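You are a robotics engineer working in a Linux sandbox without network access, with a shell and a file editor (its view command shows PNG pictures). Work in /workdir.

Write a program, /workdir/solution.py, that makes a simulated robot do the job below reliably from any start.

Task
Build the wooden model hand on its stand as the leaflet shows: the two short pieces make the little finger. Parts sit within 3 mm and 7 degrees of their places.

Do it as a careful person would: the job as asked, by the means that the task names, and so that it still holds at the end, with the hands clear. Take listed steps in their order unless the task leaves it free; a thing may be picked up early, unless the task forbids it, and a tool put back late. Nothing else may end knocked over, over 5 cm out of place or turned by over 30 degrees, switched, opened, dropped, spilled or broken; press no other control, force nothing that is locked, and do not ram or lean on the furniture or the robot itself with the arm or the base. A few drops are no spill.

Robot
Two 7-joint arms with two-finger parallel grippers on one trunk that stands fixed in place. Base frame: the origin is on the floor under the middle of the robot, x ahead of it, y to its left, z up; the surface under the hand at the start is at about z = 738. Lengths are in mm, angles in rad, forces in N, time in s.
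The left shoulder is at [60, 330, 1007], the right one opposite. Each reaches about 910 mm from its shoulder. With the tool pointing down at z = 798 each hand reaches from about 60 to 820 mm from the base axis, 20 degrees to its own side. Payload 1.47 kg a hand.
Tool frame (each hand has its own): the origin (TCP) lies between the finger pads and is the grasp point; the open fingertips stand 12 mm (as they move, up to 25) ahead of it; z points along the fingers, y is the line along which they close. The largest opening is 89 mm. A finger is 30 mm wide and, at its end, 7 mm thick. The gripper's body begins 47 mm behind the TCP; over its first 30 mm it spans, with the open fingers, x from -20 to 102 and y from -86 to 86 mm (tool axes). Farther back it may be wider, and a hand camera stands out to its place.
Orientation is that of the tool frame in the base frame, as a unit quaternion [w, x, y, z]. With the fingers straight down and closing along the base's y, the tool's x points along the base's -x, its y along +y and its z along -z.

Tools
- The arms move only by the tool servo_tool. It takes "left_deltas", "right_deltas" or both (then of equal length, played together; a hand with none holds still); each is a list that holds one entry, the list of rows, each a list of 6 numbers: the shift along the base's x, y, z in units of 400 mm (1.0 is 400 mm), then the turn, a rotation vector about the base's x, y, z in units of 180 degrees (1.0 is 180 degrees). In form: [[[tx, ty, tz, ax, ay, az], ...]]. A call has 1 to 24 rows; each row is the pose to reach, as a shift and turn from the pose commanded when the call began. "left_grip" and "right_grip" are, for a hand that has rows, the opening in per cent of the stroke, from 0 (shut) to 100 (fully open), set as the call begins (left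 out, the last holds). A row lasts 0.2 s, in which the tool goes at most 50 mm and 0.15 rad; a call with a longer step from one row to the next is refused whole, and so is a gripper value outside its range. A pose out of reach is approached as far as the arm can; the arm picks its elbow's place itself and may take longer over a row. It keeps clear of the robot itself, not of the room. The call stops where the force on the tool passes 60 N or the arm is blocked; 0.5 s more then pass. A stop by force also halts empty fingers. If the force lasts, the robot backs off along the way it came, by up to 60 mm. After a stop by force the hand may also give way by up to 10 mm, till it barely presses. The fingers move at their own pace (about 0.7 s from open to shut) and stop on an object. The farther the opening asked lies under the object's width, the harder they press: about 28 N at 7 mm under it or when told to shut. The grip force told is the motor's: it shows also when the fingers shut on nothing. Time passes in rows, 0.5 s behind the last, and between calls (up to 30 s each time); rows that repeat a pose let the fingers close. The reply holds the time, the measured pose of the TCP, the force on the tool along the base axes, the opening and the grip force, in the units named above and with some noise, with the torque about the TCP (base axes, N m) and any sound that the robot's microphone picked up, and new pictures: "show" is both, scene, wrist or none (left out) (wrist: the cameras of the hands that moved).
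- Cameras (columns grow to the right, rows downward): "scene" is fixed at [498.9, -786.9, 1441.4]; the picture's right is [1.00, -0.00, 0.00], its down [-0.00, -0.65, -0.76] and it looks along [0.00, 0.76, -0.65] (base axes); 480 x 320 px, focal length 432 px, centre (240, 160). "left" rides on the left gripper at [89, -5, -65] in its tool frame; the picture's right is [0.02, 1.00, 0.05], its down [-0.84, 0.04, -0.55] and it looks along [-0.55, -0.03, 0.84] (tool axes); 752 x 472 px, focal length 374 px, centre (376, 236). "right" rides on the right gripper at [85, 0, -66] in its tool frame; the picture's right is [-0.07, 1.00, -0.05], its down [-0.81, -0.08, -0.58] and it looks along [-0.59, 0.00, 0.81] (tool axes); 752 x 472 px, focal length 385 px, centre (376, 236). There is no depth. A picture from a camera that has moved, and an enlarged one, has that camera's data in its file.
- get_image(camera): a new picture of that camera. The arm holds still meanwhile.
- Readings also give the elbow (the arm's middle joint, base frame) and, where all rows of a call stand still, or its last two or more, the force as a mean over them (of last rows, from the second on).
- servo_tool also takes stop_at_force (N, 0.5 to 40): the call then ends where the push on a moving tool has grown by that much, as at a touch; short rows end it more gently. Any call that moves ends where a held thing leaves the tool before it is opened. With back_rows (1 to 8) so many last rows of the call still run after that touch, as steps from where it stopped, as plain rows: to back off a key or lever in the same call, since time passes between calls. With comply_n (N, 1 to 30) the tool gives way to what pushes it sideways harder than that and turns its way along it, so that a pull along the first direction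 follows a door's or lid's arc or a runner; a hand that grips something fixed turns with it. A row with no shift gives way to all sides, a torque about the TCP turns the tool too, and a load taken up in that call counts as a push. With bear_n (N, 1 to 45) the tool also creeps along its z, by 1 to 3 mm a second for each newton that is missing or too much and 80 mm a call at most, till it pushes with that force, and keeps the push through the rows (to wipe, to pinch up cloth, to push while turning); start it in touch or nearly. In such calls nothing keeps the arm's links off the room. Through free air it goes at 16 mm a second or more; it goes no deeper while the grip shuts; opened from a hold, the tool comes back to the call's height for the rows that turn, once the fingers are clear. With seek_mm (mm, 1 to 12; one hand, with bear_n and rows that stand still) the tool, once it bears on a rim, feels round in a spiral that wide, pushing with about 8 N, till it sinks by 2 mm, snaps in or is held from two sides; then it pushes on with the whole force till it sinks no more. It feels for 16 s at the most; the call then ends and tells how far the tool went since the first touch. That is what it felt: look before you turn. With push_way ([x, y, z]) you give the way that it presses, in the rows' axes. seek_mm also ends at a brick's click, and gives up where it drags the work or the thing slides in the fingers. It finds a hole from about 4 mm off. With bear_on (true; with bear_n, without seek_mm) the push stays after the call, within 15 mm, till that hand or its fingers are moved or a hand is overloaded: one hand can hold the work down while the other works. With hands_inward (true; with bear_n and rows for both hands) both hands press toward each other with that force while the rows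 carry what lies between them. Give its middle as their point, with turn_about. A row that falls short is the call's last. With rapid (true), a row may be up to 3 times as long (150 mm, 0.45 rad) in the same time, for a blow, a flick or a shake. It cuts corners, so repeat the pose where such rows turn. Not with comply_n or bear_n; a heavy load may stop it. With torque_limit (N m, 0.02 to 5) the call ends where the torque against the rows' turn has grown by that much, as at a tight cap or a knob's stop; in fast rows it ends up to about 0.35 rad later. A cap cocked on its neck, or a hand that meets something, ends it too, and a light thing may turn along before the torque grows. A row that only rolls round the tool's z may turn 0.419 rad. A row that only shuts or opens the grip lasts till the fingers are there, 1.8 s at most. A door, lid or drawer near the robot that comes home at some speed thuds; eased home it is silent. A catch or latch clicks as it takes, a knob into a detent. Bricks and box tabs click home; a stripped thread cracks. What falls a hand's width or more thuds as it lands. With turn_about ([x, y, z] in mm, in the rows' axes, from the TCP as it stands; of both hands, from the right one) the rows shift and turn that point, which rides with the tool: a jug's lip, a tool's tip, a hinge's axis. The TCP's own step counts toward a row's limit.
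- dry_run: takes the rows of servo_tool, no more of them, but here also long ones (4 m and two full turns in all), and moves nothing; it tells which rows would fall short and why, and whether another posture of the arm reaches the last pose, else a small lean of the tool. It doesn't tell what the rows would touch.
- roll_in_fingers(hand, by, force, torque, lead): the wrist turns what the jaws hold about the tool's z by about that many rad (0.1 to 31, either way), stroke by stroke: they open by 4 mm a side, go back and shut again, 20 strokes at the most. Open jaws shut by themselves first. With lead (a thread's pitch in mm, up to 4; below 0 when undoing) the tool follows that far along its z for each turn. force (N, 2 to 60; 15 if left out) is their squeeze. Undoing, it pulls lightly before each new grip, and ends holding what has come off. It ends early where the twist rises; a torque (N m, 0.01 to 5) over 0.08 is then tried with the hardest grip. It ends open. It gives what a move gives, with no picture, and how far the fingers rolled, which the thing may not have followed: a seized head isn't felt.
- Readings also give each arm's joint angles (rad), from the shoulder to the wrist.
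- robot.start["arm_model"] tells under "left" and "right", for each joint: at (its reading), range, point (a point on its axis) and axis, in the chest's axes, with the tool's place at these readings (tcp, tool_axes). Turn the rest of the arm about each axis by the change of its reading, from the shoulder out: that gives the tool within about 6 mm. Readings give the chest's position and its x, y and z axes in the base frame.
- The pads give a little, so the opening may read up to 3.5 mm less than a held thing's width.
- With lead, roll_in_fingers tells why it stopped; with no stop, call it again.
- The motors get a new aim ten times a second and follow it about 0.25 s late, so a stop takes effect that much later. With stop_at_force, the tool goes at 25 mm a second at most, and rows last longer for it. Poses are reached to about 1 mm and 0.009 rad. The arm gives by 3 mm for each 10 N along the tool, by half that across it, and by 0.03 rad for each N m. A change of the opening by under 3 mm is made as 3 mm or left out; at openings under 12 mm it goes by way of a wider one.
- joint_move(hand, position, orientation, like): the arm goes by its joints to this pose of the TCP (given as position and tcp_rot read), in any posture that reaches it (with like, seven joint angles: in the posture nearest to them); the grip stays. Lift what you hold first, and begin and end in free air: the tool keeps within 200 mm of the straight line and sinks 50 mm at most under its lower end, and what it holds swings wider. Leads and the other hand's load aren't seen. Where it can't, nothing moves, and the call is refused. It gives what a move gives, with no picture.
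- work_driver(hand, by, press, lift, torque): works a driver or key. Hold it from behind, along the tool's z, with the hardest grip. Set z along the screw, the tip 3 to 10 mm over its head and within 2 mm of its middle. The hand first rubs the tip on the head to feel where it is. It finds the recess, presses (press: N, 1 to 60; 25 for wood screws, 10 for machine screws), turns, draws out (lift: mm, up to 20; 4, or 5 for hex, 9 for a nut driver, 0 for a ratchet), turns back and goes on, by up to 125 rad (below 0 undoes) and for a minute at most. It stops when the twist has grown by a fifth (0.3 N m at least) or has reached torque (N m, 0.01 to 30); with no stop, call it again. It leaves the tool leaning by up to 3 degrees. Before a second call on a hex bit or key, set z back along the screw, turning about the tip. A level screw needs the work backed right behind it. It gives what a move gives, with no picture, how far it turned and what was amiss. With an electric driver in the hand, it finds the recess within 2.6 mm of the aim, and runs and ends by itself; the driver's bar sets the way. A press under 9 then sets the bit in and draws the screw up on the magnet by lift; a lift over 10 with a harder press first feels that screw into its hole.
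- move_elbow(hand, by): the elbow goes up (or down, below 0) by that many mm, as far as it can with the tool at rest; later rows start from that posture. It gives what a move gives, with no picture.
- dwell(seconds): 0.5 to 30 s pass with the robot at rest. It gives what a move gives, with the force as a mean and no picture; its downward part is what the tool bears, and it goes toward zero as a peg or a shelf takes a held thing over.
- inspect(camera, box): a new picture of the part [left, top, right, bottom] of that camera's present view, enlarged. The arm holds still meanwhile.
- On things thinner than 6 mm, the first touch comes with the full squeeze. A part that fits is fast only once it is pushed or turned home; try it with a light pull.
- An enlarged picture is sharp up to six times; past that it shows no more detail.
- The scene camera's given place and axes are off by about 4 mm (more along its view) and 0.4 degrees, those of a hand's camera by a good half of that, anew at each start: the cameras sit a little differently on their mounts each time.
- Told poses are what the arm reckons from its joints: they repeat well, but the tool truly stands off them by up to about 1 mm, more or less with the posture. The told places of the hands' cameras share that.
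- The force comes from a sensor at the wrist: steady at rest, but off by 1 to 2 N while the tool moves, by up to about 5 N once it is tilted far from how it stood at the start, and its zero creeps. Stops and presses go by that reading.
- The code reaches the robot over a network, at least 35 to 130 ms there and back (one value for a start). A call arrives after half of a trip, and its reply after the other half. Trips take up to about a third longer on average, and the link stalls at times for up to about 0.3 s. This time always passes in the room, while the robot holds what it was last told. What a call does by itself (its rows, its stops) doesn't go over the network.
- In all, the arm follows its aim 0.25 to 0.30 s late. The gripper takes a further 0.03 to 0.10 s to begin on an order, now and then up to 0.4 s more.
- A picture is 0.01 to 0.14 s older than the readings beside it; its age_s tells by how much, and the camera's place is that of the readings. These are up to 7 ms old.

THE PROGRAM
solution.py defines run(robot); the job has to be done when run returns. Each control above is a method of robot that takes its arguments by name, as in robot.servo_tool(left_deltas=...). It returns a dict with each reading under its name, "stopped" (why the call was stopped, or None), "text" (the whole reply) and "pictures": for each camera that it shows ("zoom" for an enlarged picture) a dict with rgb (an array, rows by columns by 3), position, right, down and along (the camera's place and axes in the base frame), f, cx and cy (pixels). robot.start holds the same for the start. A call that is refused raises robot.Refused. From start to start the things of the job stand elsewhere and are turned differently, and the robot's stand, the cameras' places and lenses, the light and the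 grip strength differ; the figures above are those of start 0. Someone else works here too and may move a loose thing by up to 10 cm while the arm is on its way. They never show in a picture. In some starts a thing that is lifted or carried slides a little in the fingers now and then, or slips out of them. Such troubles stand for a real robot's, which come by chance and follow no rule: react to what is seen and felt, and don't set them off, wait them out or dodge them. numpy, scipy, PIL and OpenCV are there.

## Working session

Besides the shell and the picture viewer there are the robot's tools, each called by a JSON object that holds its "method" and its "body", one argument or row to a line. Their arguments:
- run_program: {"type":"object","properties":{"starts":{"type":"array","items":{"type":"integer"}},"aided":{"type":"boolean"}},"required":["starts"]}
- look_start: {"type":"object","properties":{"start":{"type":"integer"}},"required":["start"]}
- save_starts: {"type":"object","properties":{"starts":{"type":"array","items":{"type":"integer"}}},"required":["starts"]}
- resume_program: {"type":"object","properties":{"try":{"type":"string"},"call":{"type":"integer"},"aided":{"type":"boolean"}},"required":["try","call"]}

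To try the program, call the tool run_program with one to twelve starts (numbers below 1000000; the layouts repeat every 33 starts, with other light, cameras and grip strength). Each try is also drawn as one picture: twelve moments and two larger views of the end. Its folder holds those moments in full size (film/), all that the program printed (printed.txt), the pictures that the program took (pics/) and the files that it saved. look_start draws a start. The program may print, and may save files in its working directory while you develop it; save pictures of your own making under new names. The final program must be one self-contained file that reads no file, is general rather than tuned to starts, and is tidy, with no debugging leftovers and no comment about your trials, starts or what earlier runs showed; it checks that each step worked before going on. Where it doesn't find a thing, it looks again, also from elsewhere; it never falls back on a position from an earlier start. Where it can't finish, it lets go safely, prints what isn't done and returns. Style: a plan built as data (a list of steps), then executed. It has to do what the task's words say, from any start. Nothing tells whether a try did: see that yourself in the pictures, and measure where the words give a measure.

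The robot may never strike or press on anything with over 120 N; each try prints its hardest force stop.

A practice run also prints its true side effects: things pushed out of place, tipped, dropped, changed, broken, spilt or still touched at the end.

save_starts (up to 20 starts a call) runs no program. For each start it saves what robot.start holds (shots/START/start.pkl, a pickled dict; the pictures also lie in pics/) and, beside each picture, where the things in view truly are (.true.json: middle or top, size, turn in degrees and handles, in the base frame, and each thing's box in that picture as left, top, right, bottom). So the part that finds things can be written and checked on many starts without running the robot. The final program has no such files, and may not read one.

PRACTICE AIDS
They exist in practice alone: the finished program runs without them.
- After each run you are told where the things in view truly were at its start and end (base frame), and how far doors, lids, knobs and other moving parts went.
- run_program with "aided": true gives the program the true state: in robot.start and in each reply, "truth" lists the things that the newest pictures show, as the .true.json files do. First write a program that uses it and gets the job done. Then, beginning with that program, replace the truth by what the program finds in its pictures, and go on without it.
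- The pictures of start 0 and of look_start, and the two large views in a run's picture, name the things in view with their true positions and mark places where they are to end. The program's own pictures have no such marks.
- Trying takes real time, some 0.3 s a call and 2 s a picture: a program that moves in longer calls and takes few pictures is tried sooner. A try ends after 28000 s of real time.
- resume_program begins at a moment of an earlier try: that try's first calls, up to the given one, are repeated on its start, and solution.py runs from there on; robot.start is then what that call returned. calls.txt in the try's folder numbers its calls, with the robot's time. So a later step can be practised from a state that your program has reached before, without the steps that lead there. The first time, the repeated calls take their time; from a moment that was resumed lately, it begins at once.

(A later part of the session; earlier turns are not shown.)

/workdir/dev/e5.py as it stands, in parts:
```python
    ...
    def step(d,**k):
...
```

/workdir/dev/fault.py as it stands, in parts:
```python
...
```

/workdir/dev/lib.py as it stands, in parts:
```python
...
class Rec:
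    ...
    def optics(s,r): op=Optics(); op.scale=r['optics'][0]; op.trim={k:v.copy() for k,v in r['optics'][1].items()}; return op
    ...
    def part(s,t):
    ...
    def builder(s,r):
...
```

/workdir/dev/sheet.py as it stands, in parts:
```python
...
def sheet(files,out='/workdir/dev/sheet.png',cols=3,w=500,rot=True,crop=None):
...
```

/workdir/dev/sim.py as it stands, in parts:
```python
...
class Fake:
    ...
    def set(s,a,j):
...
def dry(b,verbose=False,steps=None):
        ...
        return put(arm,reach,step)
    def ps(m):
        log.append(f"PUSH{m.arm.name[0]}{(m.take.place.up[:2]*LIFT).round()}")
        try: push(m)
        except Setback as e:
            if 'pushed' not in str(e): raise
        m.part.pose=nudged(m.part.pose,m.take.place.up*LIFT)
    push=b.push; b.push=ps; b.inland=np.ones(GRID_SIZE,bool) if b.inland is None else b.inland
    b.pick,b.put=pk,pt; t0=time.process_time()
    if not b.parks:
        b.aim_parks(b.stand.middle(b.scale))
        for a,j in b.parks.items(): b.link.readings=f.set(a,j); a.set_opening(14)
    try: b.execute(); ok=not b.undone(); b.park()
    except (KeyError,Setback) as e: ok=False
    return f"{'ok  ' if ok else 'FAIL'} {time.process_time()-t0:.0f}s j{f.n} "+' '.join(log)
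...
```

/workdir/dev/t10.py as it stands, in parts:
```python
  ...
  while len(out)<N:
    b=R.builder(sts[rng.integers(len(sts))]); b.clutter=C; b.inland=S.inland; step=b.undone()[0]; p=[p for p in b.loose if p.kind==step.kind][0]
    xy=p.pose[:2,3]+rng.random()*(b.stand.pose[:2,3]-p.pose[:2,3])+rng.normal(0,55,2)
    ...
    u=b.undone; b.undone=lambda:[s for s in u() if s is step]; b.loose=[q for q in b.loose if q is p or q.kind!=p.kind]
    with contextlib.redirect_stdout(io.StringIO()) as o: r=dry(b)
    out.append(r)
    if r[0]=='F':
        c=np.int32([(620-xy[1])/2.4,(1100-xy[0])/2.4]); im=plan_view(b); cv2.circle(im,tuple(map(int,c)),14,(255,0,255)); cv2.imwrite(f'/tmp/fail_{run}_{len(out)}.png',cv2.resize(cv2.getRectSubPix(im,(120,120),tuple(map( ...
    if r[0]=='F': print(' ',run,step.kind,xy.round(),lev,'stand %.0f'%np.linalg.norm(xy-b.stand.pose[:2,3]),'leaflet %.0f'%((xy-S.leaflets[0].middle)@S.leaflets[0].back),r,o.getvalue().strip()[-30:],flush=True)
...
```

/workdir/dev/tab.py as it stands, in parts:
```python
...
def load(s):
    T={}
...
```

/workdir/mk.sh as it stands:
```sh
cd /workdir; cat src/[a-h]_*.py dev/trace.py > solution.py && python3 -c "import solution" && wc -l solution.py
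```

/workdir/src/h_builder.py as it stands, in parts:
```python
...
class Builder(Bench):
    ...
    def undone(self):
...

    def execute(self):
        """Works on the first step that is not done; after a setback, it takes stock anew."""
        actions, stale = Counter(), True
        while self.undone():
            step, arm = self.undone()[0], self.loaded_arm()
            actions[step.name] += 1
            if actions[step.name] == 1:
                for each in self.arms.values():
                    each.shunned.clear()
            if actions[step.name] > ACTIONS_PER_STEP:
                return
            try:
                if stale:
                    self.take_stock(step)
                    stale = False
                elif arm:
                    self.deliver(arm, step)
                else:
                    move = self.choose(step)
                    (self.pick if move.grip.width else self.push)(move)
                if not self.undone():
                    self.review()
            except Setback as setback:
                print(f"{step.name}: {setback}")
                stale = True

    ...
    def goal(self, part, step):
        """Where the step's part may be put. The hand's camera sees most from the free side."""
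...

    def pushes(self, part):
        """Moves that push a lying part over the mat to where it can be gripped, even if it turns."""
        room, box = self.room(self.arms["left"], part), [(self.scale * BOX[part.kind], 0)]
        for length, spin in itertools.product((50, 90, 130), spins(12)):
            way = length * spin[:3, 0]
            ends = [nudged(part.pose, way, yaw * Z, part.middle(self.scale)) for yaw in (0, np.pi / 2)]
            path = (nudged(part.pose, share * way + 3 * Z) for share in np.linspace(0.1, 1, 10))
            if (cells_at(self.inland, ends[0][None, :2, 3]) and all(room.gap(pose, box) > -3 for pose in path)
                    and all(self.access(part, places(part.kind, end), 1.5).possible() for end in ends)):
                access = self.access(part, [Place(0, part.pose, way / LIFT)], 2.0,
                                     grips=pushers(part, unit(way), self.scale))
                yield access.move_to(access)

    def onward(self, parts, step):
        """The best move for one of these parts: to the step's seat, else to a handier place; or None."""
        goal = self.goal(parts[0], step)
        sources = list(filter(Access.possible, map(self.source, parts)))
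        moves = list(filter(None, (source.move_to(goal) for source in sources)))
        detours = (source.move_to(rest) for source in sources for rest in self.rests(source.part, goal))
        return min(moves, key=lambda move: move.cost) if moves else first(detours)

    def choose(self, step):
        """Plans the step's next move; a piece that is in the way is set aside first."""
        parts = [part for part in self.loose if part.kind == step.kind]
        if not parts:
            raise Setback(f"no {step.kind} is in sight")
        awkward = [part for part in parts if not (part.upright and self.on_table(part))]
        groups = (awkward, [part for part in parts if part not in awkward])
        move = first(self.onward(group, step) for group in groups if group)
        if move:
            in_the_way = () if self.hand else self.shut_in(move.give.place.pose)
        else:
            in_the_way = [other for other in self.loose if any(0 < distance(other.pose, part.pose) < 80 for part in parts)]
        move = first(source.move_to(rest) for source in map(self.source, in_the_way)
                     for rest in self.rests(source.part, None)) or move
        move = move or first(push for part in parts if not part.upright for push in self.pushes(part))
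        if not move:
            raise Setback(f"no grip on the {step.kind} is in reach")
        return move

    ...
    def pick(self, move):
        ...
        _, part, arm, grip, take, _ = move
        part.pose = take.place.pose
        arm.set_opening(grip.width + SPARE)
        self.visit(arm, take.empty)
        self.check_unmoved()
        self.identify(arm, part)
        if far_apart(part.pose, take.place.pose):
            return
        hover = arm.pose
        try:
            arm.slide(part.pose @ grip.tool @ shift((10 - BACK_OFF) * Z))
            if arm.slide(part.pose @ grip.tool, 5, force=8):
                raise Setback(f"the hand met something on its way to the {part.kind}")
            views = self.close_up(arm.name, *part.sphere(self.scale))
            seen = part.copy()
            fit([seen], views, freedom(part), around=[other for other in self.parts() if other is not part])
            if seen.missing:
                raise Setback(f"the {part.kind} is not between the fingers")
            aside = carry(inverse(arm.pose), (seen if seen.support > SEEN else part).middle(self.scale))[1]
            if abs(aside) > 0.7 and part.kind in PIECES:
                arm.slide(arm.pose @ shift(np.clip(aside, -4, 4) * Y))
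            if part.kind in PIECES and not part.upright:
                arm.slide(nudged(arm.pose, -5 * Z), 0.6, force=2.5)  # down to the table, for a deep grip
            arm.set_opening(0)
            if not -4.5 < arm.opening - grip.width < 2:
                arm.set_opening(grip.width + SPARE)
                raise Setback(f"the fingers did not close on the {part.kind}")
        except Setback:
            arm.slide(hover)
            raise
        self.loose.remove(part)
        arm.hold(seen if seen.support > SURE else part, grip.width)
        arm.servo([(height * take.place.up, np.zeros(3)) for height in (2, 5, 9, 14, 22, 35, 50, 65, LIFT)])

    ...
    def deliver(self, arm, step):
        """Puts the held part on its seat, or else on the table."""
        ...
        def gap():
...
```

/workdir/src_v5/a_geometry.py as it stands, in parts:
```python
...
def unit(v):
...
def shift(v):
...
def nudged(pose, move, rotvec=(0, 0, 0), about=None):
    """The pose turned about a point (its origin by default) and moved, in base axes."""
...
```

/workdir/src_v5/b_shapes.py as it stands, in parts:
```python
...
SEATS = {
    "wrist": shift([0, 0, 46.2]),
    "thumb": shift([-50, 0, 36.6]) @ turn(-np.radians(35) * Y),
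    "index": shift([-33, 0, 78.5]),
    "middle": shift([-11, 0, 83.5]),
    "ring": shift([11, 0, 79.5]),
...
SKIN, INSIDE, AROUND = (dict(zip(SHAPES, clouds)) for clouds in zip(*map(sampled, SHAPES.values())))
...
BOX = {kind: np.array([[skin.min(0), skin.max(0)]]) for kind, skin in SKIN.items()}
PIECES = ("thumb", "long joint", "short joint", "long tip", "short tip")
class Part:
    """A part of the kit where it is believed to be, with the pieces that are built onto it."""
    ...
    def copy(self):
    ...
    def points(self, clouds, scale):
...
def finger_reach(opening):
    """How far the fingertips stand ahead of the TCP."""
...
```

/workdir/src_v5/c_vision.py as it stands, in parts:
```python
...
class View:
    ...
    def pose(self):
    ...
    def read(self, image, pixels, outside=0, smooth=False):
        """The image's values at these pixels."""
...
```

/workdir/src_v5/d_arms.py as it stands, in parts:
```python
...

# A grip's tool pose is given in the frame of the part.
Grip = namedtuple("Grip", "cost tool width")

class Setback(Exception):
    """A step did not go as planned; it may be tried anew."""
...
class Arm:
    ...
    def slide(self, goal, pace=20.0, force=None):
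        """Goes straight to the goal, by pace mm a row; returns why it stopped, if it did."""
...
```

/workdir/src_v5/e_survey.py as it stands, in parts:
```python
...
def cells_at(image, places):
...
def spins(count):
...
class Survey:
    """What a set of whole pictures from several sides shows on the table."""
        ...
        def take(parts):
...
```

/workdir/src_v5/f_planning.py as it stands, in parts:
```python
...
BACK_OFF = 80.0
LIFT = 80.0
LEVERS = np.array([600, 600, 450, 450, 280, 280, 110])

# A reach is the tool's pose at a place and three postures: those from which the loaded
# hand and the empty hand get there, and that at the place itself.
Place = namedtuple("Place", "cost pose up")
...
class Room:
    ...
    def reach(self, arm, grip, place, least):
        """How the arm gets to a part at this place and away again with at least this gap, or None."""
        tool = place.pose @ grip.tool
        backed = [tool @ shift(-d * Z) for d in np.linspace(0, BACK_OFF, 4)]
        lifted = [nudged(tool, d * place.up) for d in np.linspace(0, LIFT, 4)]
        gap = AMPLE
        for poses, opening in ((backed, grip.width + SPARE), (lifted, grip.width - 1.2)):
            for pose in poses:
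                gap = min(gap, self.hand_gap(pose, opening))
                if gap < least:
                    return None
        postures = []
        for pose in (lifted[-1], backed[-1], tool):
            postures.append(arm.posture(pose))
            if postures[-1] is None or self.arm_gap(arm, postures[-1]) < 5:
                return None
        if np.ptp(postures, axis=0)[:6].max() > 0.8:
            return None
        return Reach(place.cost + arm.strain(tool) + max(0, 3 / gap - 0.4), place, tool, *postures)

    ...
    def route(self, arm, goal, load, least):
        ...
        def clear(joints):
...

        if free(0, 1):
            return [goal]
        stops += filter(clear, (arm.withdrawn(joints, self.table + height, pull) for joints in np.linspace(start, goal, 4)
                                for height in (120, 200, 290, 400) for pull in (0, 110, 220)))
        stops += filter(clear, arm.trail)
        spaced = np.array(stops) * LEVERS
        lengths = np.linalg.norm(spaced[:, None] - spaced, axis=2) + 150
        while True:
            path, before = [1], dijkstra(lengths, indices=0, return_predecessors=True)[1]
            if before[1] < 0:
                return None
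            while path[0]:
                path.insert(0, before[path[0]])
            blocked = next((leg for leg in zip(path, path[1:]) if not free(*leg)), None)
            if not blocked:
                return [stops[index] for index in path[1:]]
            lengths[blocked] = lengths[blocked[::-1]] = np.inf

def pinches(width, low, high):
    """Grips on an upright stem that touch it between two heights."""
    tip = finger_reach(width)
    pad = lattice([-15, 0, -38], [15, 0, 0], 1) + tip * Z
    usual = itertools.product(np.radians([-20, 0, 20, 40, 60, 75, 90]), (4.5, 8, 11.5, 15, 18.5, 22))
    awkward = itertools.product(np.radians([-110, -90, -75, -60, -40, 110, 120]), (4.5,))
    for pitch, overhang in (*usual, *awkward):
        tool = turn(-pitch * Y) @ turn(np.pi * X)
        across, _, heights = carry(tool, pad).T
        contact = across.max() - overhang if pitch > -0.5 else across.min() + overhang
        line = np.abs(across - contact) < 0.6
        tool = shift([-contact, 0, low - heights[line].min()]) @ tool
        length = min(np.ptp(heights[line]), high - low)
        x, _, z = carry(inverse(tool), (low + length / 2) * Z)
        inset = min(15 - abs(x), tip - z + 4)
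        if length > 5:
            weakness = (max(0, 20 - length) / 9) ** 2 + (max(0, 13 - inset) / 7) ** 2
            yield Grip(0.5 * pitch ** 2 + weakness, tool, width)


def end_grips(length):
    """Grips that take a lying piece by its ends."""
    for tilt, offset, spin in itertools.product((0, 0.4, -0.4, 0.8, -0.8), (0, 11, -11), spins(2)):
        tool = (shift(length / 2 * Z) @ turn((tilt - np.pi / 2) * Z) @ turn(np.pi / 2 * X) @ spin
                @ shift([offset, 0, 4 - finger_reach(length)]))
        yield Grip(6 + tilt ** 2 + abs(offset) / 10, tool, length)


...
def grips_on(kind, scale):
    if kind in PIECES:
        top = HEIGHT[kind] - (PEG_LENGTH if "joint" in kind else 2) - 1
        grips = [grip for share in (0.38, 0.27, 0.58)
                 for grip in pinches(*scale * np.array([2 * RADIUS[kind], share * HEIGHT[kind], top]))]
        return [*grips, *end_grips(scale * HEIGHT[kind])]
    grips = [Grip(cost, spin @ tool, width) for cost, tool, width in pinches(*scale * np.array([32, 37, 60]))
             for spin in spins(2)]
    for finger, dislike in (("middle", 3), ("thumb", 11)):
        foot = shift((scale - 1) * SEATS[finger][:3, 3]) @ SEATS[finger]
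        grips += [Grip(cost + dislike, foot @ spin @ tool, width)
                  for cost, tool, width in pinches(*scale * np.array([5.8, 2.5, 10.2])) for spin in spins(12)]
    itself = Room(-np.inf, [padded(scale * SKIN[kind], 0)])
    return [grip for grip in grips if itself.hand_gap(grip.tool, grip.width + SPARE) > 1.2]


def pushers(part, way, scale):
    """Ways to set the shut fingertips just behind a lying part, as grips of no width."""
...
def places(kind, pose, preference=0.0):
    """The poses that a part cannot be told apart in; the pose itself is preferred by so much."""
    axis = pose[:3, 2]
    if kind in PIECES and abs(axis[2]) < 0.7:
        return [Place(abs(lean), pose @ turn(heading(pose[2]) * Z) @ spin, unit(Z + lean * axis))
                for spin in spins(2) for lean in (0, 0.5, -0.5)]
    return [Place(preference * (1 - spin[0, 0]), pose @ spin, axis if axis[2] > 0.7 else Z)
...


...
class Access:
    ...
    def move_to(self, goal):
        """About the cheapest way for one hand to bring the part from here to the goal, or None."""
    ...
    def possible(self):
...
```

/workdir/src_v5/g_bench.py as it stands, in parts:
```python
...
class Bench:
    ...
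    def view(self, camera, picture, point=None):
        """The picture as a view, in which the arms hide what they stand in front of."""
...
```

View /workdir/dev/sheet.png

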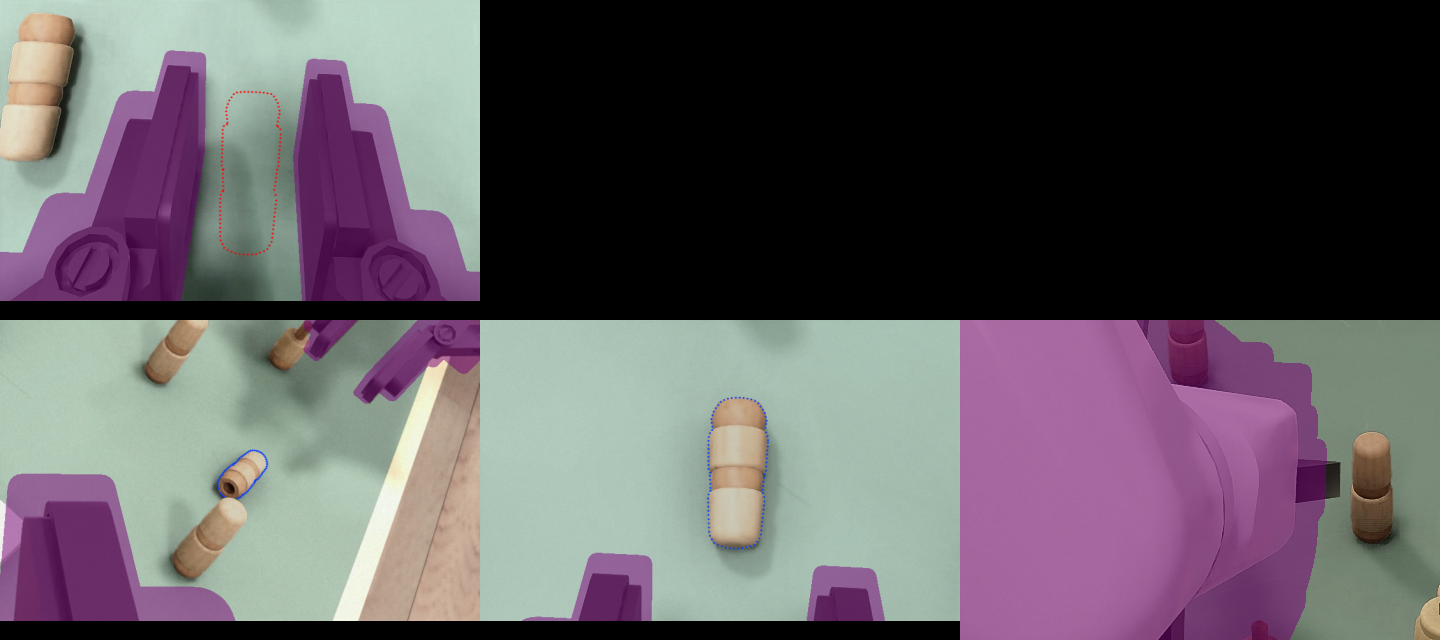

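```bash
cd /workdir && python3 - <<'E'
import sys; sys.path.insert(0,'/workdir/dev'); from ed import sub
sub('d',('''# A grip's tool pose is given in the frame of the part.
Grip = namedtuple("Grip", "cost tool width")''','''# A grip's tool pose is given in the frame of the part. A shallow grip is for lying parts
# alone: it holds only if the fingers go on down till they touch the table.
Grip = namedtuple("Grip", "cost tool width shallow", defaults=[False])'''))
sub('f',("LEVERS =","SHALLOW = 4.5\nLEVERS ="),
("(4.5, 8, 11.5, 15, 18.5, 22))","(SHALLOW, 9, 11.5, 15, 18.5, 22))"),("110, 120]), (4.5,))","110, 120]), (SHALLOW, 9))"),
("yield Grip(0.5 * pitch ** 2 + weakness, tool, width)","yield Grip(0.5 * pitch ** 2 + weakness, tool, width, overhang == SHALLOW)"),
("abs(offset) / 10, tool, length)","abs(offset) / 10, tool, length, True)"),
(("    grips = [Grip(cost, spin @ tool, width) for cost","    itself ="),
'''    grips = [grip._replace(tool=spin @ grip.tool) for grip in pinches(*scale * np.array([32, 37, 60])) for spin in spins(2)]
    for finger, dislike in (("middle", 3), ("thumb", 11)):
        foot = shift((scale - 1) * SEATS[finger][:3, 3]) @ SEATS[finger]
        grips += [grip._replace(cost=grip.cost + dislike, tool=foot @ spin @ grip.tool)
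                  for grip in pinches(*scale * np.array([5.8, 2.5, 10.2])) for spin in spins(12)]
'''),
("""        while True:
            costs = self.costs + goal.costs
""","""        upright = Part(self.part.kind, self.options[0].pose).upright
        barred = [upright and grip.shallow for _, grip in self.holds]
        while True:
            costs = np.where(barred, np.inf, self.costs + goal.costs)
"""))
sub('h',("""            if part.kind in PIECES and not part.upright:
                arm.slide(nudged(arm.pose, -5 * Z), 0.6, force=2.5)  # down to the table, for a deep grip
""","""            if grip.shallow:
                arm.slide(nudged(arm.pose, -5 * Z), 0.6, force=2.5)
"""))
E
(python3 dev/sim.py $(seq 0 2 32) > /tmp/s0.txt & python3 dev/sim.py $(seq 1 2 31) > /tmp/s1.txt; wait); cat /tmp/s0.txt /tmp/s1.txt | sort -n | cut -c1-200
```

```text
0 ok   14s j25 r0/1.7 r0/0.3 r0/0.3 r0/0.7 r0/0.7 r0/1.6 r20/0.3 r20/0.8 r20/1.0 r0/0.9
1 ok   49s j32 r20p/8.2 r40/0.4 r20/0.5 r0/0.8 r20/1.5 r40/4.1 r20/0.5 l20/1.3 r20/1.6 l0/1.5
2 ok   29s j35 l40/0.8 r20/0.1 r40/0.6 l20/1.8 l20/2.1 l20/2.9 r20/0.5 l40/1.7 l20/1.7 r40/0.3>REST l20/1.9
3 ok   28s j37 r20p/7.3 l40/0.4 l20/0.5 l20/1.2 r20/1.9 l20/6.2 l75_/3.6 r0/1.1 r0/1.2 r40/2.7
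4 ok   43s j30 r20/1.2 l0/0.1 l0/0.3 r0/0.8 r0/1.1 r20/3.6 l20/0.1 l20/0.8 r0/0.9 r0/1.3
5 ok   15s j33 l40/0.7 r60/1.4 l40/1.6 l60/2.0 l40/1.9 l20/4.2 r60/1.3 l60/1.8 l40/1.8 l40/2.3
6 ok   36s j30 r60/4.4 l40/1.2 l20/0.2 l20/0.7 l0/1.7 l0/1.5 l0/0.1 l0/0.4 l20/0.9 l0/0.8
7 ok   21s j37 l60/3.0 r40/0.4 l0/0.1 l0/0.8 l20/1.6 l0/2.4 l20/0.1 l0/0.6 l20/1.1 l0/1.7
8 ok   19s j28 r20/1.2 r20/0.6 r40/0.8 r0/1.3 r0/1.5 l20/3.5 r20/0.4 r0/1.5 r0/1.5 r0/1.7
9 ok   37s j34 l60/2.2 l40/0.7 l0/0.3 l20/1.2 l20/2.7 l0/1.4 l0/0.3 l20/1.1 l20/2.4 l60_/4.0>REST l0/0.8
10 ok   29s j32 l40/0.9 r40/0.5 r40/1.1 l0/1.4 l0/1.5 l0/2.7 l20/1.0 l0/1.4 l40/1.7 l0/1.4
11 ok   27s j25 r20p/6.6 r20/0.2 r20/0.2 r20/0.8 r0/1.4 r0/3.5 r20/0.1 r20/0.9 r20/1.0 r0/2.0
12 ok   17s j29 r0/0.7 r0/0.4 r0/0.4 r0/0.9 l0/1.3 r0/2.7 l90_/5.1 r0/0.7 r0/0.8 r0/1.1
13 ok   31s j36 r20/1.0 l20/0.1 l40/0.5 r40/1.7 r20/1.7 r60/4.2 l40/0.4 r40/1.6 r40/1.7 r40/3.1
14 ok   29s j32 r20/0.7 r20/0.1 r0/0.5 r0/1.0 r40/2.1 r0/1.5 r0/0.4 r0/0.8 r0/0.6 r0/0.8
15 ok   36s j36 r20/0.7 r40/0.6 l40/0.5 r0/1.2 r60/4.3 r20/3.3 l20/0.5 r0/1.3 r0/1.2 r0/1.4
16 ok   31s j38 r60/2.8 r20/0.2 l40/0.6 r40/1.9 r40/4.7 l20/8.3 r40/0.3 r40/1.9 l60/3.5 l40/4.9
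17 ok   20s j30 r0/0.8 r20/0.2 r0/0.7 l20/2.0 l20/2.4 r0/2.0 r20/0.3 l20/1.5 l20/1.5 r0/1.4
18 ok   59s j28 r0p/6.0 r20/0.1 r0/0.9 r0/1.3 r0/1.3 r0/2.2 l40/0.8 r0/1.2 r0/1.3 r20/2.6
19 ok   20s j29 r60p/8.6 r40/0.4 r40/0.6 r0/1.6 r20/2.7 r0/2.7 r20/0.4 r20/2.1 r0/2.2 r0/2.9
20 ok   32s j35 l0/2.2 l40/0.3 r40/0.6 l0/1.3 l40/2.3 l20/4.0 r40/0.6 l0/1.2 l0/1.2 l0/1.6
21 ok   25s j29 l0/1.0 l20/0.3 l0/0.3 l0/1.1 l0/1.6 l20/7.2 l0/0.1 l0/0.7 l20/1.1 l0/1.7
22 ok   13s j33 r40p/7.1 l60/0.7 l20/0.9 l20/1.6 l0/1.4 r20/2.5 r40/1.0 l20/1.3 l20/1.5 l0/1.4
23 ok   11s j26 r60p/7.6 r60/0.8 r20/1.0 r0/1.6 r20/1.7 r0/2.0 r20/1.0 r20/1.4 r20/1.7 r0/1.4
24 ok   50s j27 l40/0.5 l40/0.3 l0/0.9 l0/1.5 l20/2.1 l0/2.5 l0/1.0 l0/1.3 l20/1.7 l20/1.9
25 ok   22s j33 r40/0.9 l40/0.5 l40/0.7 r40/1.9 r40/2.2 r20/4.2 l40/0.5 r40/1.6 r40/1.7 r20/1.9
26 ok   14s j39 r20/2.0 r60/0.8 r40/1.2 l40/1.6 r40/1.7 l40/3.2 r40/1.0 l40/1.5 r40/1.6 l20/1.7
27 ok   34s j30 l20/2.1 l40/0.5 l0/0.9 l0/1.3 l0/1.3 l0/2.4 r40/0.9 l0/1.1 l40/1.8 l40/2.6
28 ok   22s j31 r20/1.9 r0/0.3 r20/0.5 r20/1.3 r20/3.3 r20/5.9 r40/0.4 r20/1.4 r20/2.3 l75/4.4
29 ok   36s j33 r20/0.7 r40/0.6 r40/0.8 r0/1.2 l40/3.1 l0/3.1 r20/0.4 r0/1.3 r0/1.2 l0/1.5
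30 ok   14s j26 r0/0.6 r0/0.3 r0/0.6 r0/1.0 l0/1.5 r0/1.7 r0/0.4 r0/0.6 r0/0.7 r0/1.1
31 ok   10s j28 l60p/8.3 l0/0.3 l20/0.6 l0/0.8 l0/0.8 l0/2.0 l20/0.4 l0/0.7 l0/0.7 l0/1.1
32 ok   14s j32 l40/0.6 r40/0.4 r0/0.9 r0/1.2 l40/1.9 r20/2.9 r0/0.9 r0/1.2 r0/1.2 r0/1.6
```

```bash
cd /workdir && python3 - <<'E'
import sys; sys.path.insert(0,'/workdir/dev'); from ed import sub
sub('f',("for d in np.linspace(0, LIFT, 4)]","for d in np.linspace(0, LIFT, round(4 * np.linalg.norm(place.up)))]"))
sub('h',(("    def pushes(self","    def onward("),
'''    def pushes(self, part):
        """Moves that push a lying part toward the free mat, to where it can be gripped even if it turns."""
        room, box = self.room(self.arms["left"], part), [(self.scale * BOX[part.kind], 0)]
        middle = part.middle(self.scale)
        ways = [length * spin[:3, 0] for length in (60, 100, 140, 180) for spin in spins(16)]
        ways.sort(key=lambda way: min((np.linalg.norm(middle + way - spot) for spot in self.spots), default=0))
        for way in ways:
            ends = (nudged(part.pose, way - 15 * unit(way), yaw * Z, middle) for yaw in (0, np.pi / 2))
            path = (nudged(part.pose, share * way + 3 * Z) for share in np.linspace(0.1, 1, 12))
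            if (cells_at(self.inland, (middle + way)[None, :2]) and all(room.gap(pose, box) > -3 for pose in path)
                    and all(self.access(part, places(part.kind, end), 1.5).possible() for end in ends)):
                access = self.access(part, [Place(0, part.pose, way / LIFT)], 2.0,
                                     grips=pushers(part, unit(way), self.scale))
                yield access.move_to(access)

'''),
("""            if actions[step.name] == 1:
                for each in self.arms.values():
                    each.shunned.clear()
""","""            if actions[step.name] == 1:
                self.forgive()
"""),
("""    def execute(self):""",'''    def forgive(self):
        """Allows the postures again in which something went wrong."""
        for arm in self.arms.values():
            arm.shunned.clear()

    def execute(self):'''),
("""        if not move:
            raise Setback(f"no grip""","""        if not move:
            self.forgive()
            raise Setback(f"no grip"""),
("""        except Setback:
            arm.slide(hover)
""","""        except Setback:
            arm.shunned.append(take.there)
            arm.slide(hover)
"""))
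E
cat > /tmp/a.py <<'E'
exec(open('/workdir/dev/sim.py').read().split("if __name__")[0])
for run in ('023_start305','023_start299'):
    R=Rec(run); sts=[r for r in R.recs if r['who']=='state']; t=[r for r in R.recs if r['who']=='tour'][0]; op=R.optics(sts[0])
    S=Survey([R.view(n,op) for n in t['views']],sts[0]['table']); seen=set()
    for st in sts:
        b=R.builder(st); b.inland=S.inland; ly=[p for p in b.loose if not p.upright]
        if not ly or st['held']: continue
        k=tuple((ly[0].middle(b.scale)/5).round())
        if k in seen: continue
        seen.add(k); print(run,st['n'],ly[0].middle(b.scale),dry(b),flush=True)
E
python3 /tmp/a.py
```

```text
023_start305 600 [672.14  54.19 753.05] ok   3s j5 r75_/4.3
023_start305 651 [683.98  50.62 752.64] ok   2s j5 r75_/4.6
023_start305 698 [683.88  59.79 753.06] ok   3s j6 r60_/4.4
little finger's tip: no grip on the short tip is in reach
023_start305 758 [ 858.77 -181.89  753.14] FAIL 5s j0 
little finger's tip: no place for the short tip is in reach in this grip
023_start299 652 [742.75  53.8  751.98] FAIL 37s j6 PUSHl[ 0. 60.] PUSHl[ 0. 60.] l60_/4.8
023_start299 694 [742.8   84.33 752.03] ok   38s j5 PUSHl[  0. 100.] l60_/4.4
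little finger's tip: no grip on the short tip is in reach
023_start299 738 [753.83  48.92 752.21] FAIL 18s j1 PUSHl[-23.  55.]
little finger's tip: no grip on the short tip is in reach
023_start299 782 [743.18  78.72 752.18] FAIL 75s j1 PUSHl[ 23. -55.]
```

```bash
cd /workdir && python3 - <<'E'
s=open('dev/sim.py').read()
s=s.replace("    b.pick,b.put=pk,pt;","""    deliver=b.deliver
    def dl(arm,step):
        p=arm.held
        try: deliver(arm,step)
        except BadGrip:
            log[-1]+='>LETGO'; p.pose=nudged(p.pose,(b.table-p.points(SKIN,b.scale)[:,2].min())*Z); b.loose.append(p)
    b.deliver=dl
    b.pick,b.put=pk,pt;""")
open('dev/sim.py','w').write(s)
E
(timeout 560 python3 dev/t10.py 10 286 289 291 293 295 > /tmp/s0.txt 2>&1 & timeout 560 python3 dev/t10.py 10 287 290 292 294 296 > /tmp/s1.txt 2>&1; wait); cat /tmp/s0.txt /tmp/s1.txt | cut -c1-220
```

```text
286 10 / 10
  289 long joint [743.  54.] 0 stand 67 leaflet -59 FAIL 4s j0   on the long joint is in reach
  289 short joint [663.  13.] 15.1 stand 39 leaflet -149 FAIL 187s j32 r0/0.1>REST PUSHl[-38. -92.] r110_/5.2>LETGO r90_/8.0>LETGO r90_/8.0>LETGO r90_/8.0>LETGO r90_/8.0>LETGO r90_/8.0>LETGO r90_/8.0>LETGO r90_/8.0>LETGO
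289 8 / 10
287 10 / 10
  290 short joint [794. -44.] 0 stand 95 leaflet -92 FAIL 5s j0  on the short joint is in reach
  290 short joint [784. -17.] 0 stand 89 leaflet -83 FAIL 4s j0  on the short joint is in reach
290 8 / 10
292 10 / 10
294 10 / 10
  296 thumb [ 683. -135.] 0 stand 96 leaflet -35 FAIL 17s j0   grip on the thumb is in reach
  296 long joint [446.   2.] 0 stand 184 leaflet -308 FAIL 176s j32 l90_/3.5>LETGO l90_/3.4>LETGO l90_/3.4>LETGO l90_/3.4>LETGO l90_/3.4>LETGO l90_/3.4>LETGO l90_/3.4>LETGO l90_/3.4>LETGO l90_/3.4>LETGO l90_/3.4>LETGO l9
296 8 / 10
```

```bash
cd /workdir && python3 - <<'E'
import sys; sys.path.insert(0,'/workdir/dev'); from ed import sub
sub('d',('''# A grip's tool pose is given in the frame of the part. A shallow grip is for lying parts
# alone: it holds only if the fingers go on down till they touch the table.
Grip = namedtuple("Grip", "cost tool width shallow", defaults=[False])''','''# A grip's tool pose is given in the frame of the part.
Grip = namedtuple("Grip", "cost tool width")'''))
sub('f',("SHALLOW = 4.5\n","DIP = 5.5\n"),
("(SHALLOW, 9, 11.5, 15, 18.5, 22))","(9, 11.5, 15, 18.5, 22))"),("110, 120]), (SHALLOW, 9))","110, 120]), (9,))"),
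(", tool, width, overhang == SHALLOW)",", tool, width)"),
("abs(offset) / 10, tool, length, True)","abs(offset) / 10, tool, length)"),("4 - finger_reach(length)","7 - finger_reach(length)"),
("""        upright = Part(self.part.kind, self.options[0].pose).upright
        barred = [upright and grip.shallow for _, grip in self.holds]
        while True:
            costs = np.where(barred, np.inf, self.costs + goal.costs)
""","""        while True:
            costs = self.costs + goal.costs
"""),
(("# A reach is the tool's","Move = "),'''# A part leaves its place along "up". Over the last "dip" mm the fingers feel their way down
# to it, as they may touch the table there.
Place = namedtuple("Place", "cost pose up dip", defaults=[0])
# A reach is the tool's pose at a place and three postures: those from which the loaded
# hand and the empty hand get there, and that at the place itself.
Reach = namedtuple("Reach", "cost place tool loaded empty there")
'''),
("""        backed = [tool @ shift""","""        over = nudged(tool, place.dip * Z)
        backed = [over @ shift"""),
("lifted = [nudged(tool, d","lifted = [nudged(over, d"),
("unit(Z + lean * axis))","unit(Z + lean * axis), DIP)"))
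sub('h',("""            if grip.shallow:
                arm.slide(nudged(arm.pose, -5 * Z), 0.6, force=2.5)
""","""            if take.place.dip:
                arm.slide(nudged(arm.pose, -take.place.dip * Z), 0.6, force=2.5)
"""),
("""        hover = arm.pose
        try:
            arm.slide(part.pose @ grip.tool @ shift((10 - BACK_OFF) * Z))
            if arm.slide(part.pose @ grip.tool, 5, force=8):""","""        hover, tool = arm.pose, nudged(part.pose @ grip.tool, take.place.dip * Z)
        try:
            arm.slide(tool @ shift((10 - BACK_OFF) * Z))
            if arm.slide(tool, 5, force=8):"""))
E
(timeout 570 python3 dev/t10.py 10 289 286 291 293 295 > /tmp/s0.txt 2>&1 & (timeout 300 python3 /tmp/a.py; timeout 270 python3 dev/t10.py 10 296 290) > /tmp/s1.txt 2>&1; wait); cat /tmp/s0.txt /tmp/s1.txt | cut -c1-220
```

```text
  289 long joint [743.  54.] 0 stand 67 leaflet -59 FAIL 4s j0   on the long joint is in reach
289 9 / 10
286 10 / 10
291 10 / 10
293 10 / 10
  295 long tip [390. 137.] 15.1 stand 36 leaflet -355 FAIL 33s j0  ip on the long tip is in reach
  295 long joint [454. 188.] 0 stand 89 leaflet -279 FAIL 15s j0   on the long joint is in reach
295 8 / 10
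023_start305 600 [672.14  54.19 753.05] ok   3s j6 r40_/2.7
023_start305 651 [683.98  50.62 752.64] ok   3s j6 r40_/2.8
023_start305 698 [683.88  59.79 753.06] ok   3s j5 r60_/2.9
little finger's tip: no grip on the short tip is in reach
023_start305 758 [ 858.77 -181.89  753.14] FAIL 5s j0 
023_start299 652 [742.75  53.8  751.98] ok   22s j8 PUSHl[ 0. 60.] l90_/9.1>LAY l60_/3.1
023_start299 694 [742.8   84.33 752.03] ok   16s j7 l90_/8.6>LAY l60_/3.1
023_start299 738 [753.83  48.92 752.21] ok   16s j7 l90_/10.6>LAY l60_/3.1
023_start299 782 [743.18  78.72 752.18] ok   16s j7 l90_/8.9>LAY l60_/3.1
  296 thumb [ 683. -135.] 0 stand 96 leaflet -35 FAIL 15s j0   grip on the thumb is in reach
296 9 / 10
  290 short joint [794. -44.] 0 stand 95 leaflet -92 FAIL 5s j0  on the short joint is in reach
290 9 / 10
```

```bash
cd /workdir && python3 - <<'E'
s=open('dev/t10.py').read()
s=s.replace("    with contextlib.redirect_stdout","    p0=p.pose.copy()\n    with contextlib.redirect_stdout").replace("    b=R.builder(sts[rng.integers(len(sts))]);","    st=sts[rng.integers(len(sts))]; b=R.builder(st);")
s=s.replace("        c=np.int32(","        pickle.dump((R.start,st,C,S.inland,p0),open(f'/workdir/dev/hard/{run}_{len(out)}.pkl','wb'))\n        c=np.int32(")
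open('dev/t10.py','w').write(s)
open('dev/t11.py','w').write('''# replans the stored hard cases
exec(open('/workdir/dev/sim.py').read().split("if __name__")[0])
import io
def case(f):
    R=Rec.__new__(Rec); R.start,st,C,inland,p0=pickle.load(open(f,'rb')); b=R.builder(st); b.clutter=C; b.inland=inland; step=b.undone()[0]; p=[p for p in b.loose if p.kind==step.kind][0]; p.pose=p0
    u=b.undone; b.undone=lambda:[s for s in u() if s is step]; b.loose=[q for q in b.loose if q is p or q.kind!=p.kind]; return b,p
if __name__=='__main__':
  for f in sys.argv[1:]:
    b,p=case(f)
    with contextlib.redirect_stdout(io.StringIO()) as o: r=dry(b)
    print(f[-10:],p.kind,r[:150],o.getvalue().strip()[-30:],flush=True)
''')
E
mkdir -p dev/hard; rm -f /tmp/fail_*; (timeout 570 python3 dev/t10.py 20 289 295 286 291 293  > /tmp/s0.txt 2>&1 & timeout 570 python3 dev/t10.py 20 296 290 299 305 297 > /tmp/s1.txt 2>&1; wait); cat /tmp/s0.txt /tmp/s1.txt | cut -c1-220; python3 - <<'E'
import sys,glob,cv2; sys.path.insert(0,'/workdir/dev'); from sheet import sheet
ims=[]
for f in sorted(glob.glob('/tmp/fail_*')):
    im=cv2.imread(f); cv2.putText(im,f[10:-4],(3,14),0,.5,(0,255,255)); ims.append(im)
sheet(ims,cols=5,w=240,rot=False)
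E
```

```text
  289 long joint [743.  54.] 0 stand 67 leaflet -59 FAIL 4s j0   on the long joint is in reach
289 19 / 20
  295 long tip [390. 137.] 15.1 stand 36 leaflet -355 FAIL 33s j0  ip on the long tip is in reach
  295 long joint [454. 188.] 0 stand 89 leaflet -279 FAIL 15s j0   on the long joint is in reach
295 18 / 20
286 20 / 20
291 20 / 20
  296 thumb [ 683. -135.] 0 stand 96 leaflet -35 FAIL 15s j0   grip on the thumb is in reach
296 19 / 20
  290 short joint [794. -44.] 0 stand 95 leaflet -92 FAIL 5s j0  on the short joint is in reach
290 19 / 20
Traceback (most recent call last):
  File "/workdir/dev/t10.py", line 6, in <module>
    R=Rec(run); sts=[r for r in R.recs if r['who']=='state']; t=[r for r in R.recs if r['who']=='tour'][0]; op=R.optics(sts[0])
                                                                                                                        ~~~^^^
IndexError: list index out of range
```

View /workdir/dev/sheet.png

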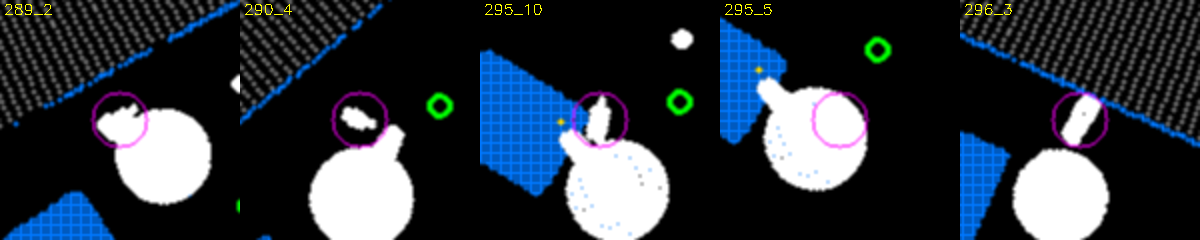

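```bash
cd /workdir && sh mk.sh && cat dev/fault.py >> solution.py
```

```text
2163 solution.py
```

{"method": "run_program", "body": {
  "starts": [330,331,334,337,340,344]
}}

```text
start 330: the program ran to its end; ended at 493 s after 235 calls; force stops 0; side effects: none; picture: runs/025_start330/film.png
truly, at the start (base frame, mm): wrist stand middle [641.0, -176.0, 770.0], turned 92.0 degrees; wooden palm middle [710.0, -268.0, 788.0], turned 46.0 degrees; long finger joint middle [393.0, -69.0, 762.0], turned -94.0 degrees; long fingertip middle [478.0, -163.0, 764.0], turned -6.0 degrees; long finger joint middle [473.0, 99.0, 762.0], turned 154.0 degrees; long fingertip middle [585.0, 161.0, 764.0], turned 152.0 degrees; long finger joint middle [637.0, -52.0, 762.0], turned 53.0 degrees; long fingertip middle [585.0, 16.0, 776.0], turned -32.0 degrees; short finger joint middle [466.0, -107.0, 756.0], turned 127.0 degrees; short fingertip middle [431.0, 66.0, 757.0], turned -150.0 degrees; thick thumb middle [536.0, -39.0, 780.0], turned 70.0 degrees; peg board middle [516.0, 6.0, 748.0], turned -69.0 degrees; grooved post middle [736.0, -408.0, 820.0], turned -64.0 degrees
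truly, at the end (base frame, mm): wrist stand middle [641.0, -176.0, 770.0], turned 92.0 degrees; wooden palm middle [499.0, -132.0, 753.0], turned -77.0 degrees; long finger joint middle [393.0, -69.0, 762.0], turned -94.0 degrees; long fingertip middle [313.0, -87.0, 746.0], turned -27.0 degrees; long finger joint middle [473.0, 99.0, 762.0], turned 154.0 degrees; long fingertip middle [585.0, 161.0, 764.0], turned 152.0 degrees; long finger joint middle [637.0, -52.0, 762.0], turned 53.0 degrees; long fingertip middle [585.0, 16.0, 776.0], turned -32.0 degrees; short finger joint middle [418.0, -159.0, 756.0], turned 69.0 degrees; short fingertip middle [431.0, 66.0, 757.0], turned -150.0 degrees; thick thumb middle [536.0, -39.0, 780.0], turned 70.0 degrees; door lever middle [693.0, 612.0, 1018.0], turned to -0.0 degrees (shut 0.0, open 40.0); grooved post middle [736.0, -408.0, 820.0], turned -64.0 degrees; door middle [533.0, 853.0, 996.0], turned to 0.0 degrees (shut 0.0, open 100.0); peep sight middle [702.0, -547.0, 760.0], turned 22.0 degrees; grooved post middle [792.0, -380.0, 820.0], turned -64.0 degrees
truly, parts that move: door turns from 0 (shut) to 100 (open) degrees: 0 at the start, 0 to 0 on the way, 0 at the end; door lever turns from 0 (shut) to 40 (open) degrees: -0 at the start, -0 to -0 on the way, -0 at the end

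start 331: the program ran to its end; ended at 519 s after 240 calls; force stops 0; side effects: none; picture: runs/025_start331/film.png
truly, at the start (base frame, mm): wrist stand middle [583.0, -74.0, 769.0], turned 137.0 degrees; wooden palm middle [808.0, -209.0, 786.0], turned -64.0 degrees; long finger joint middle [641.0, -185.0, 761.0], turned -13.0 degrees; long fingertip middle [612.0, 256.0, 762.0], turned -70.0 degrees; long finger joint middle [446.0, -55.0, 761.0], turned 114.0 degrees; long fingertip middle [647.0, 87.0, 762.0], turned 178.0 degrees; long finger joint middle [455.0, 181.0, 761.0], turned 26.0 degrees; long fingertip middle [738.0, -139.0, 762.0], turned -29.0 degrees; short finger joint middle [526.0, -2.0, 754.0], turned 14.0 degrees; short fingertip middle [487.0, 204.0, 755.0], turned -9.0 degrees; thick thumb middle [739.0, 9.0, 765.0], turned -178.0 degrees; peg board middle [527.0, 101.0, 746.0], turned -54.0 degrees
truly, at the end (base frame, mm): wrist stand middle [583.0, -74.0, 769.0], turned 137.0 degrees; wooden palm middle [624.0, 29.0, 751.0], turned -21.0 degrees; long finger joint middle [641.0, -185.0, 761.0], turned -13.0 degrees; long fingertip middle [612.0, 256.0, 762.0], turned -70.0 degrees; long finger joint middle [446.0, -55.0, 761.0], turned 114.0 degrees; long fingertip middle [647.0, 87.0, 762.0], turned 178.0 degrees; long finger joint middle [455.0, 181.0, 761.0], turned 26.0 degrees; long fingertip middle [738.0, -139.0, 762.0], turned -29.0 degrees; short finger joint middle [396.0, -37.0, 754.0], turned 15.0 degrees; short fingertip middle [487.0, 204.0, 755.0], turned -9.0 degrees; thick thumb middle [739.0, 9.0, 765.0], turned -178.0 degrees; door lever middle [697.0, 703.0, 1016.0], turned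 to -0.0 degrees (shut 0.0, open 40.0)
truly, parts that move: door lever turns from 0 (shut) to 40 (open) degrees: -0 at the start, -0 to -0 on the way, -0 at the end

start 334: the program ran to its end; ended at 820 s after 394 calls; force stops 0; side effects: mh tip1 on the floor; mh thumb on the floor; picture: runs/025_start334/film.png
truly, at the start (base frame, mm): wrist stand middle [587.0, -46.0, 762.0], turned -64.0 degrees; wooden palm middle [705.0, -323.0, 778.0], turned -169.0 degrees; long finger joint middle [473.0, -10.0, 755.0], turned -165.0 degrees; long fingertip middle [428.0, 96.0, 767.0], turned 26.0 degrees; long finger joint middle [663.0, -190.0, 755.0], turned -18.0 degrees; long fingertip middle [499.0, -47.0, 756.0], turned -65.0 degrees; long finger joint middle [638.0, -127.0, 755.0], turned 128.0 degrees; long fingertip middle [381.0, 76.0, 756.0], turned 18.0 degrees; short finger joint middle [752.0, -140.0, 749.0], turned 169.0 degrees; short fingertip middle [510.0, -189.0, 749.0], turned 81.0 degrees; thick thumb middle [415.0, -57.0, 759.0], turned -172.0 degrees; peg board middle [515.0, 116.0, 741.0], turned -48.0 degrees; leaflet middle [815.0, 83.0, 856.0], turned -61.0 degrees; grooved post middle [762.0, -396.0, 815.0], turned -63.0 degrees; peep sight middle [688.0, -488.0, 753.0], turned -87.0 degrees; grooved post middle [817.0, -368.0, 815.0], turned -63.0 degrees
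truly, at the end (base frame, mm): wrist stand middle [587.0, -46.0, 762.0], turned -64.0 degrees; wooden palm middle [460.0, -139.0, 746.0], turned -22.0 degrees; long finger joint middle [318.0, 31.0, 741.0], turned 99.0 degrees; long fingertip middle [427.0, 99.0, 767.0], turned 23.0 degrees; long finger joint middle [663.0, -190.0, 755.0], turned -18.0 degrees; long finger joint middle [638.0, -127.0, 755.0], turned 128.0 degrees; long fingertip middle [381.0, 76.0, 756.0], turned 18.0 degrees; short finger joint middle [752.0, -140.0, 749.0], turned 169.0 degrees; short fingertip middle [510.0, -189.0, 749.0], turned 81.0 degrees; door lever middle [722.0, 668.0, 1013.0], turned to -0.0 degrees (shut 0.0, open 40.0); grooved post middle [762.0, -396.0, 815.0], turned -63.0 degrees
truly, parts that move: door lever turns from 0 (shut) to 40 (open) degrees: -0 at the start, -0 to -0 on the way, -0 at the end

start 337: the program ran to its end; ended at 554 s after 329 calls; force stops 0; side effects: none; picture: runs/025_start337/film.png
truly, at the start (base frame, mm): wrist stand middle [624.0, 70.0, 768.0], turned -33.0 degrees; wooden palm middle [842.0, 26.0, 783.0], turned -50.0 degrees; long finger joint middle [487.0, -44.0, 761.0], turned 115.0 degrees; long fingertip middle [478.0, 36.0, 762.0], turned 167.0 degrees; long finger joint middle [463.0, 170.0, 772.0], turned 98.0 degrees; long fingertip middle [584.0, -26.0, 762.0], turned 20.0 degrees; long finger joint middle [648.0, -28.0, 761.0], turned 34.0 degrees; long fingertip middle [722.0, 102.0, 762.0], turned -125.0 degrees; short finger joint middle [526.0, -91.0, 755.0], turned -5.0 degrees; short fingertip middle [541.0, 270.0, 756.0], turned 176.0 degrees; thick thumb middle [769.0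, -183.0, 765.0], turned -19.0 degrees; peg board middle [418.0, 131.0, 747.0], turned -29.0 degrees
truly, at the end (base frame, mm): wrist stand middle [624.0, 70.0, 768.0], turned -33.0 degrees; wooden palm middle [963.0, 87.0, 752.0], turned -142.0 degrees; long finger joint middle [487.0, -44.0, 761.0], turned 115.0 degrees; long fingertip middle [478.0, 36.0, 762.0], turned 167.0 degrees; long finger joint middle [463.0, 170.0, 772.0], turned 98.0 degrees; long fingertip middle [584.0, -26.0, 762.0], turned 20.0 degrees; long finger joint middle [648.0, -28.0, 761.0], turned 34.0 degrees; long fingertip middle [722.0, 102.0, 762.0], turned -125.0 degrees; short finger joint middle [526.0, -91.0, 755.0], turned -5.0 degrees; short fingertip middle [541.0, 270.0, 756.0], turned 176.0 degrees; thick thumb middle [769.0, -183.0, 765.0], turned -19.0 degrees; light switch rocker middle [767.0, 507.0, 1191.0], turned to 7.0 degrees (shut -7.0, open 7.0); door lever middle [461.0, 784.0, 1019.0], turned to -0.0 degrees (shut 0.0, open 40.0)
truly, parts that move: light switch rocker turns from -7 (shut) to 7 (open) degrees: 7 at the start, 7 to 7 on the way, 7 at the end; door lever turns from 0 (shut) to 40 (open) degrees: -0 at the start, -0 to -0 on the way, -0 at the end

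start 340: the program ran to its end; ended at 481 s after 221 calls; force stops 0; side effects: none; picture: runs/025_start340/film.png
truly, at the start (base frame, mm): wrist stand middle [620.0, 113.0, 775.0], turned -38.0 degrees; wooden palm middle [686.0, 24.0, 791.0], turned -139.0 degrees; long finger joint middle [589.0, -50.0, 768.0], turned -7.0 degrees; long fingertip middle [549.0, 79.0, 768.0], turned 16.0 degrees; long finger joint middle [484.0, 249.0, 779.0], turned -156.0 degrees; long fingertip middle [570.0, 273.0, 768.0], turned -105.0 degrees; long finger joint middle [502.0, 65.0, 768.0], turned 76.0 degrees; long fingertip middle [798.0, 123.0, 768.0], turned -126.0 degrees; short finger joint middle [506.0, 189.0, 773.0], turned 18.0 degrees; short fingertip middle [458.0, 21.0, 762.0], turned 54.0 degrees; thick thumb middle [556.0, -92.0, 772.0], turned 78.0 degrees; peg board middle [480.0, 249.0, 754.0], turned -28.0 degrees
truly, at the end (base frame, mm): wrist stand middle [678.0, 168.0, 775.0], turned -39.0 degrees; wooden palm middle [770.0, -41.0, 759.0], turned -108.0 degrees; long finger joint middle [589.0, -50.0, 768.0], turned -7.0 degrees; long fingertip middle [549.0, 79.0, 768.0], turned 16.0 degrees; long finger joint middle [484.0, 249.0, 779.0], turned -156.0 degrees; long fingertip middle [570.0, 273.0, 768.0], turned -105.0 degrees; long finger joint middle [502.0, 65.0, 768.0], turned 76.0 degrees; long fingertip middle [798.0, 123.0, 768.0], turned -126.0 degrees; short finger joint middle [506.0, 189.0, 773.0], turned 18.0 degrees; short fingertip middle [458.0, 21.0, 762.0], turned 54.0 degrees; thick thumb middle [556.0, -92.0, 772.0], turned 78.0 degrees; light switch rocker middle [810.0, 544.0, 1197.0],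 turned to 7.0 degrees (shut -7.0, open 7.0); peg board middle [480.0, 249.0, 754.0], turned -28.0 degrees; door lever middle [531.0, 849.0, 1025.0], turned to -0.0 degrees (shut 0.0, open 40.0)
truly, parts that move: door lever turns from 0 (shut) to 40 (open) degrees: -0 at the start, -0 to -0 on the way, -0 at the end; light switch rocker turns from -7 (shut) to 7 (open) degrees: 7 at the start, 7 to 7 on the way, 7 at the end

start 344: the program ran to its end; ended at 1409 s after 705 calls; force stops 0; side effects: none; picture: runs/025_start344/film.png
truly, at the start (base frame, mm): wrist stand middle [602.0, -104.0, 778.0], turned -65.0 degrees; wooden palm middle [531.0, -272.0, 795.0], turned 2.0 degrees; long finger joint middle [392.0, 8.0, 770.0], turned -159.0 degrees; long fingertip middle [450.0, -155.0, 771.0], turned -20.0 degrees; long finger joint middle [703.0, -178.0, 770.0], turned 9.0 degrees; long fingertip middle [436.0, 41.0, 771.0], turned -13.0 degrees; long finger joint middle [343.0, -5.0, 770.0], turned 68.0 degrees; long fingertip middle [500.0, -102.0, 771.0], turned -18.0 degrees; short finger joint middle [699.0, -254.0, 763.0], turned 117.0 degrees; short fingertip middle [642.0, -364.0, 764.0], turned 22.0 degrees; thick thumb middle [553.0, -29.0, 787.0], turned -162.0 degrees; peg board middle [527.0, 7.0, 755.0], turned -56.0 degrees
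truly, at the end (base frame, mm): wrist stand middle [602.0, -104.0, 778.0], turned -65.0 degrees; wooden palm middle [605.0, -111.0, 844.0], turned 115.0 degrees; long finger joint middle [424.0, 25.0, 758.0], turned -174.0 degrees; long fingertip middle [450.0, -155.0, 771.0], turned -20.0 degrees; long finger joint middle [607.0, -114.0, 907.0], turned -132.0 degrees; long fingertip middle [437.0, 46.0, 771.0], turned -14.0 degrees; long finger joint middle [616.0, -135.0, 902.0], turned 138.0 degrees; long fingertip middle [500.0, -102.0, 771.0], turned -18.0 degrees; short finger joint middle [699.0, -254.0, 763.0], turned 117.0 degrees; short fingertip middle [642.0, -364.0, 764.0], turned 22.0 degrees; thick thumb middle [632.0, -168.0, 856.0], turned -141.0 degrees; door lever middle [717.0, 604.0, 1025.0], turned to -0.0 degrees (shut 0.0, open 40.0); grooved post middle [727.0, -427.0, 827.0], turned -95.0 degrees
truly, parts that move: door lever turns from 0 (shut) to 40 (open) degrees: -0 at the start, -0 to -0 on the way, -0 at the end; door turns from 0 (shut) to 100 (open) degrees: 0 at the start, 0 to 0 on the way, 0 at the end
```

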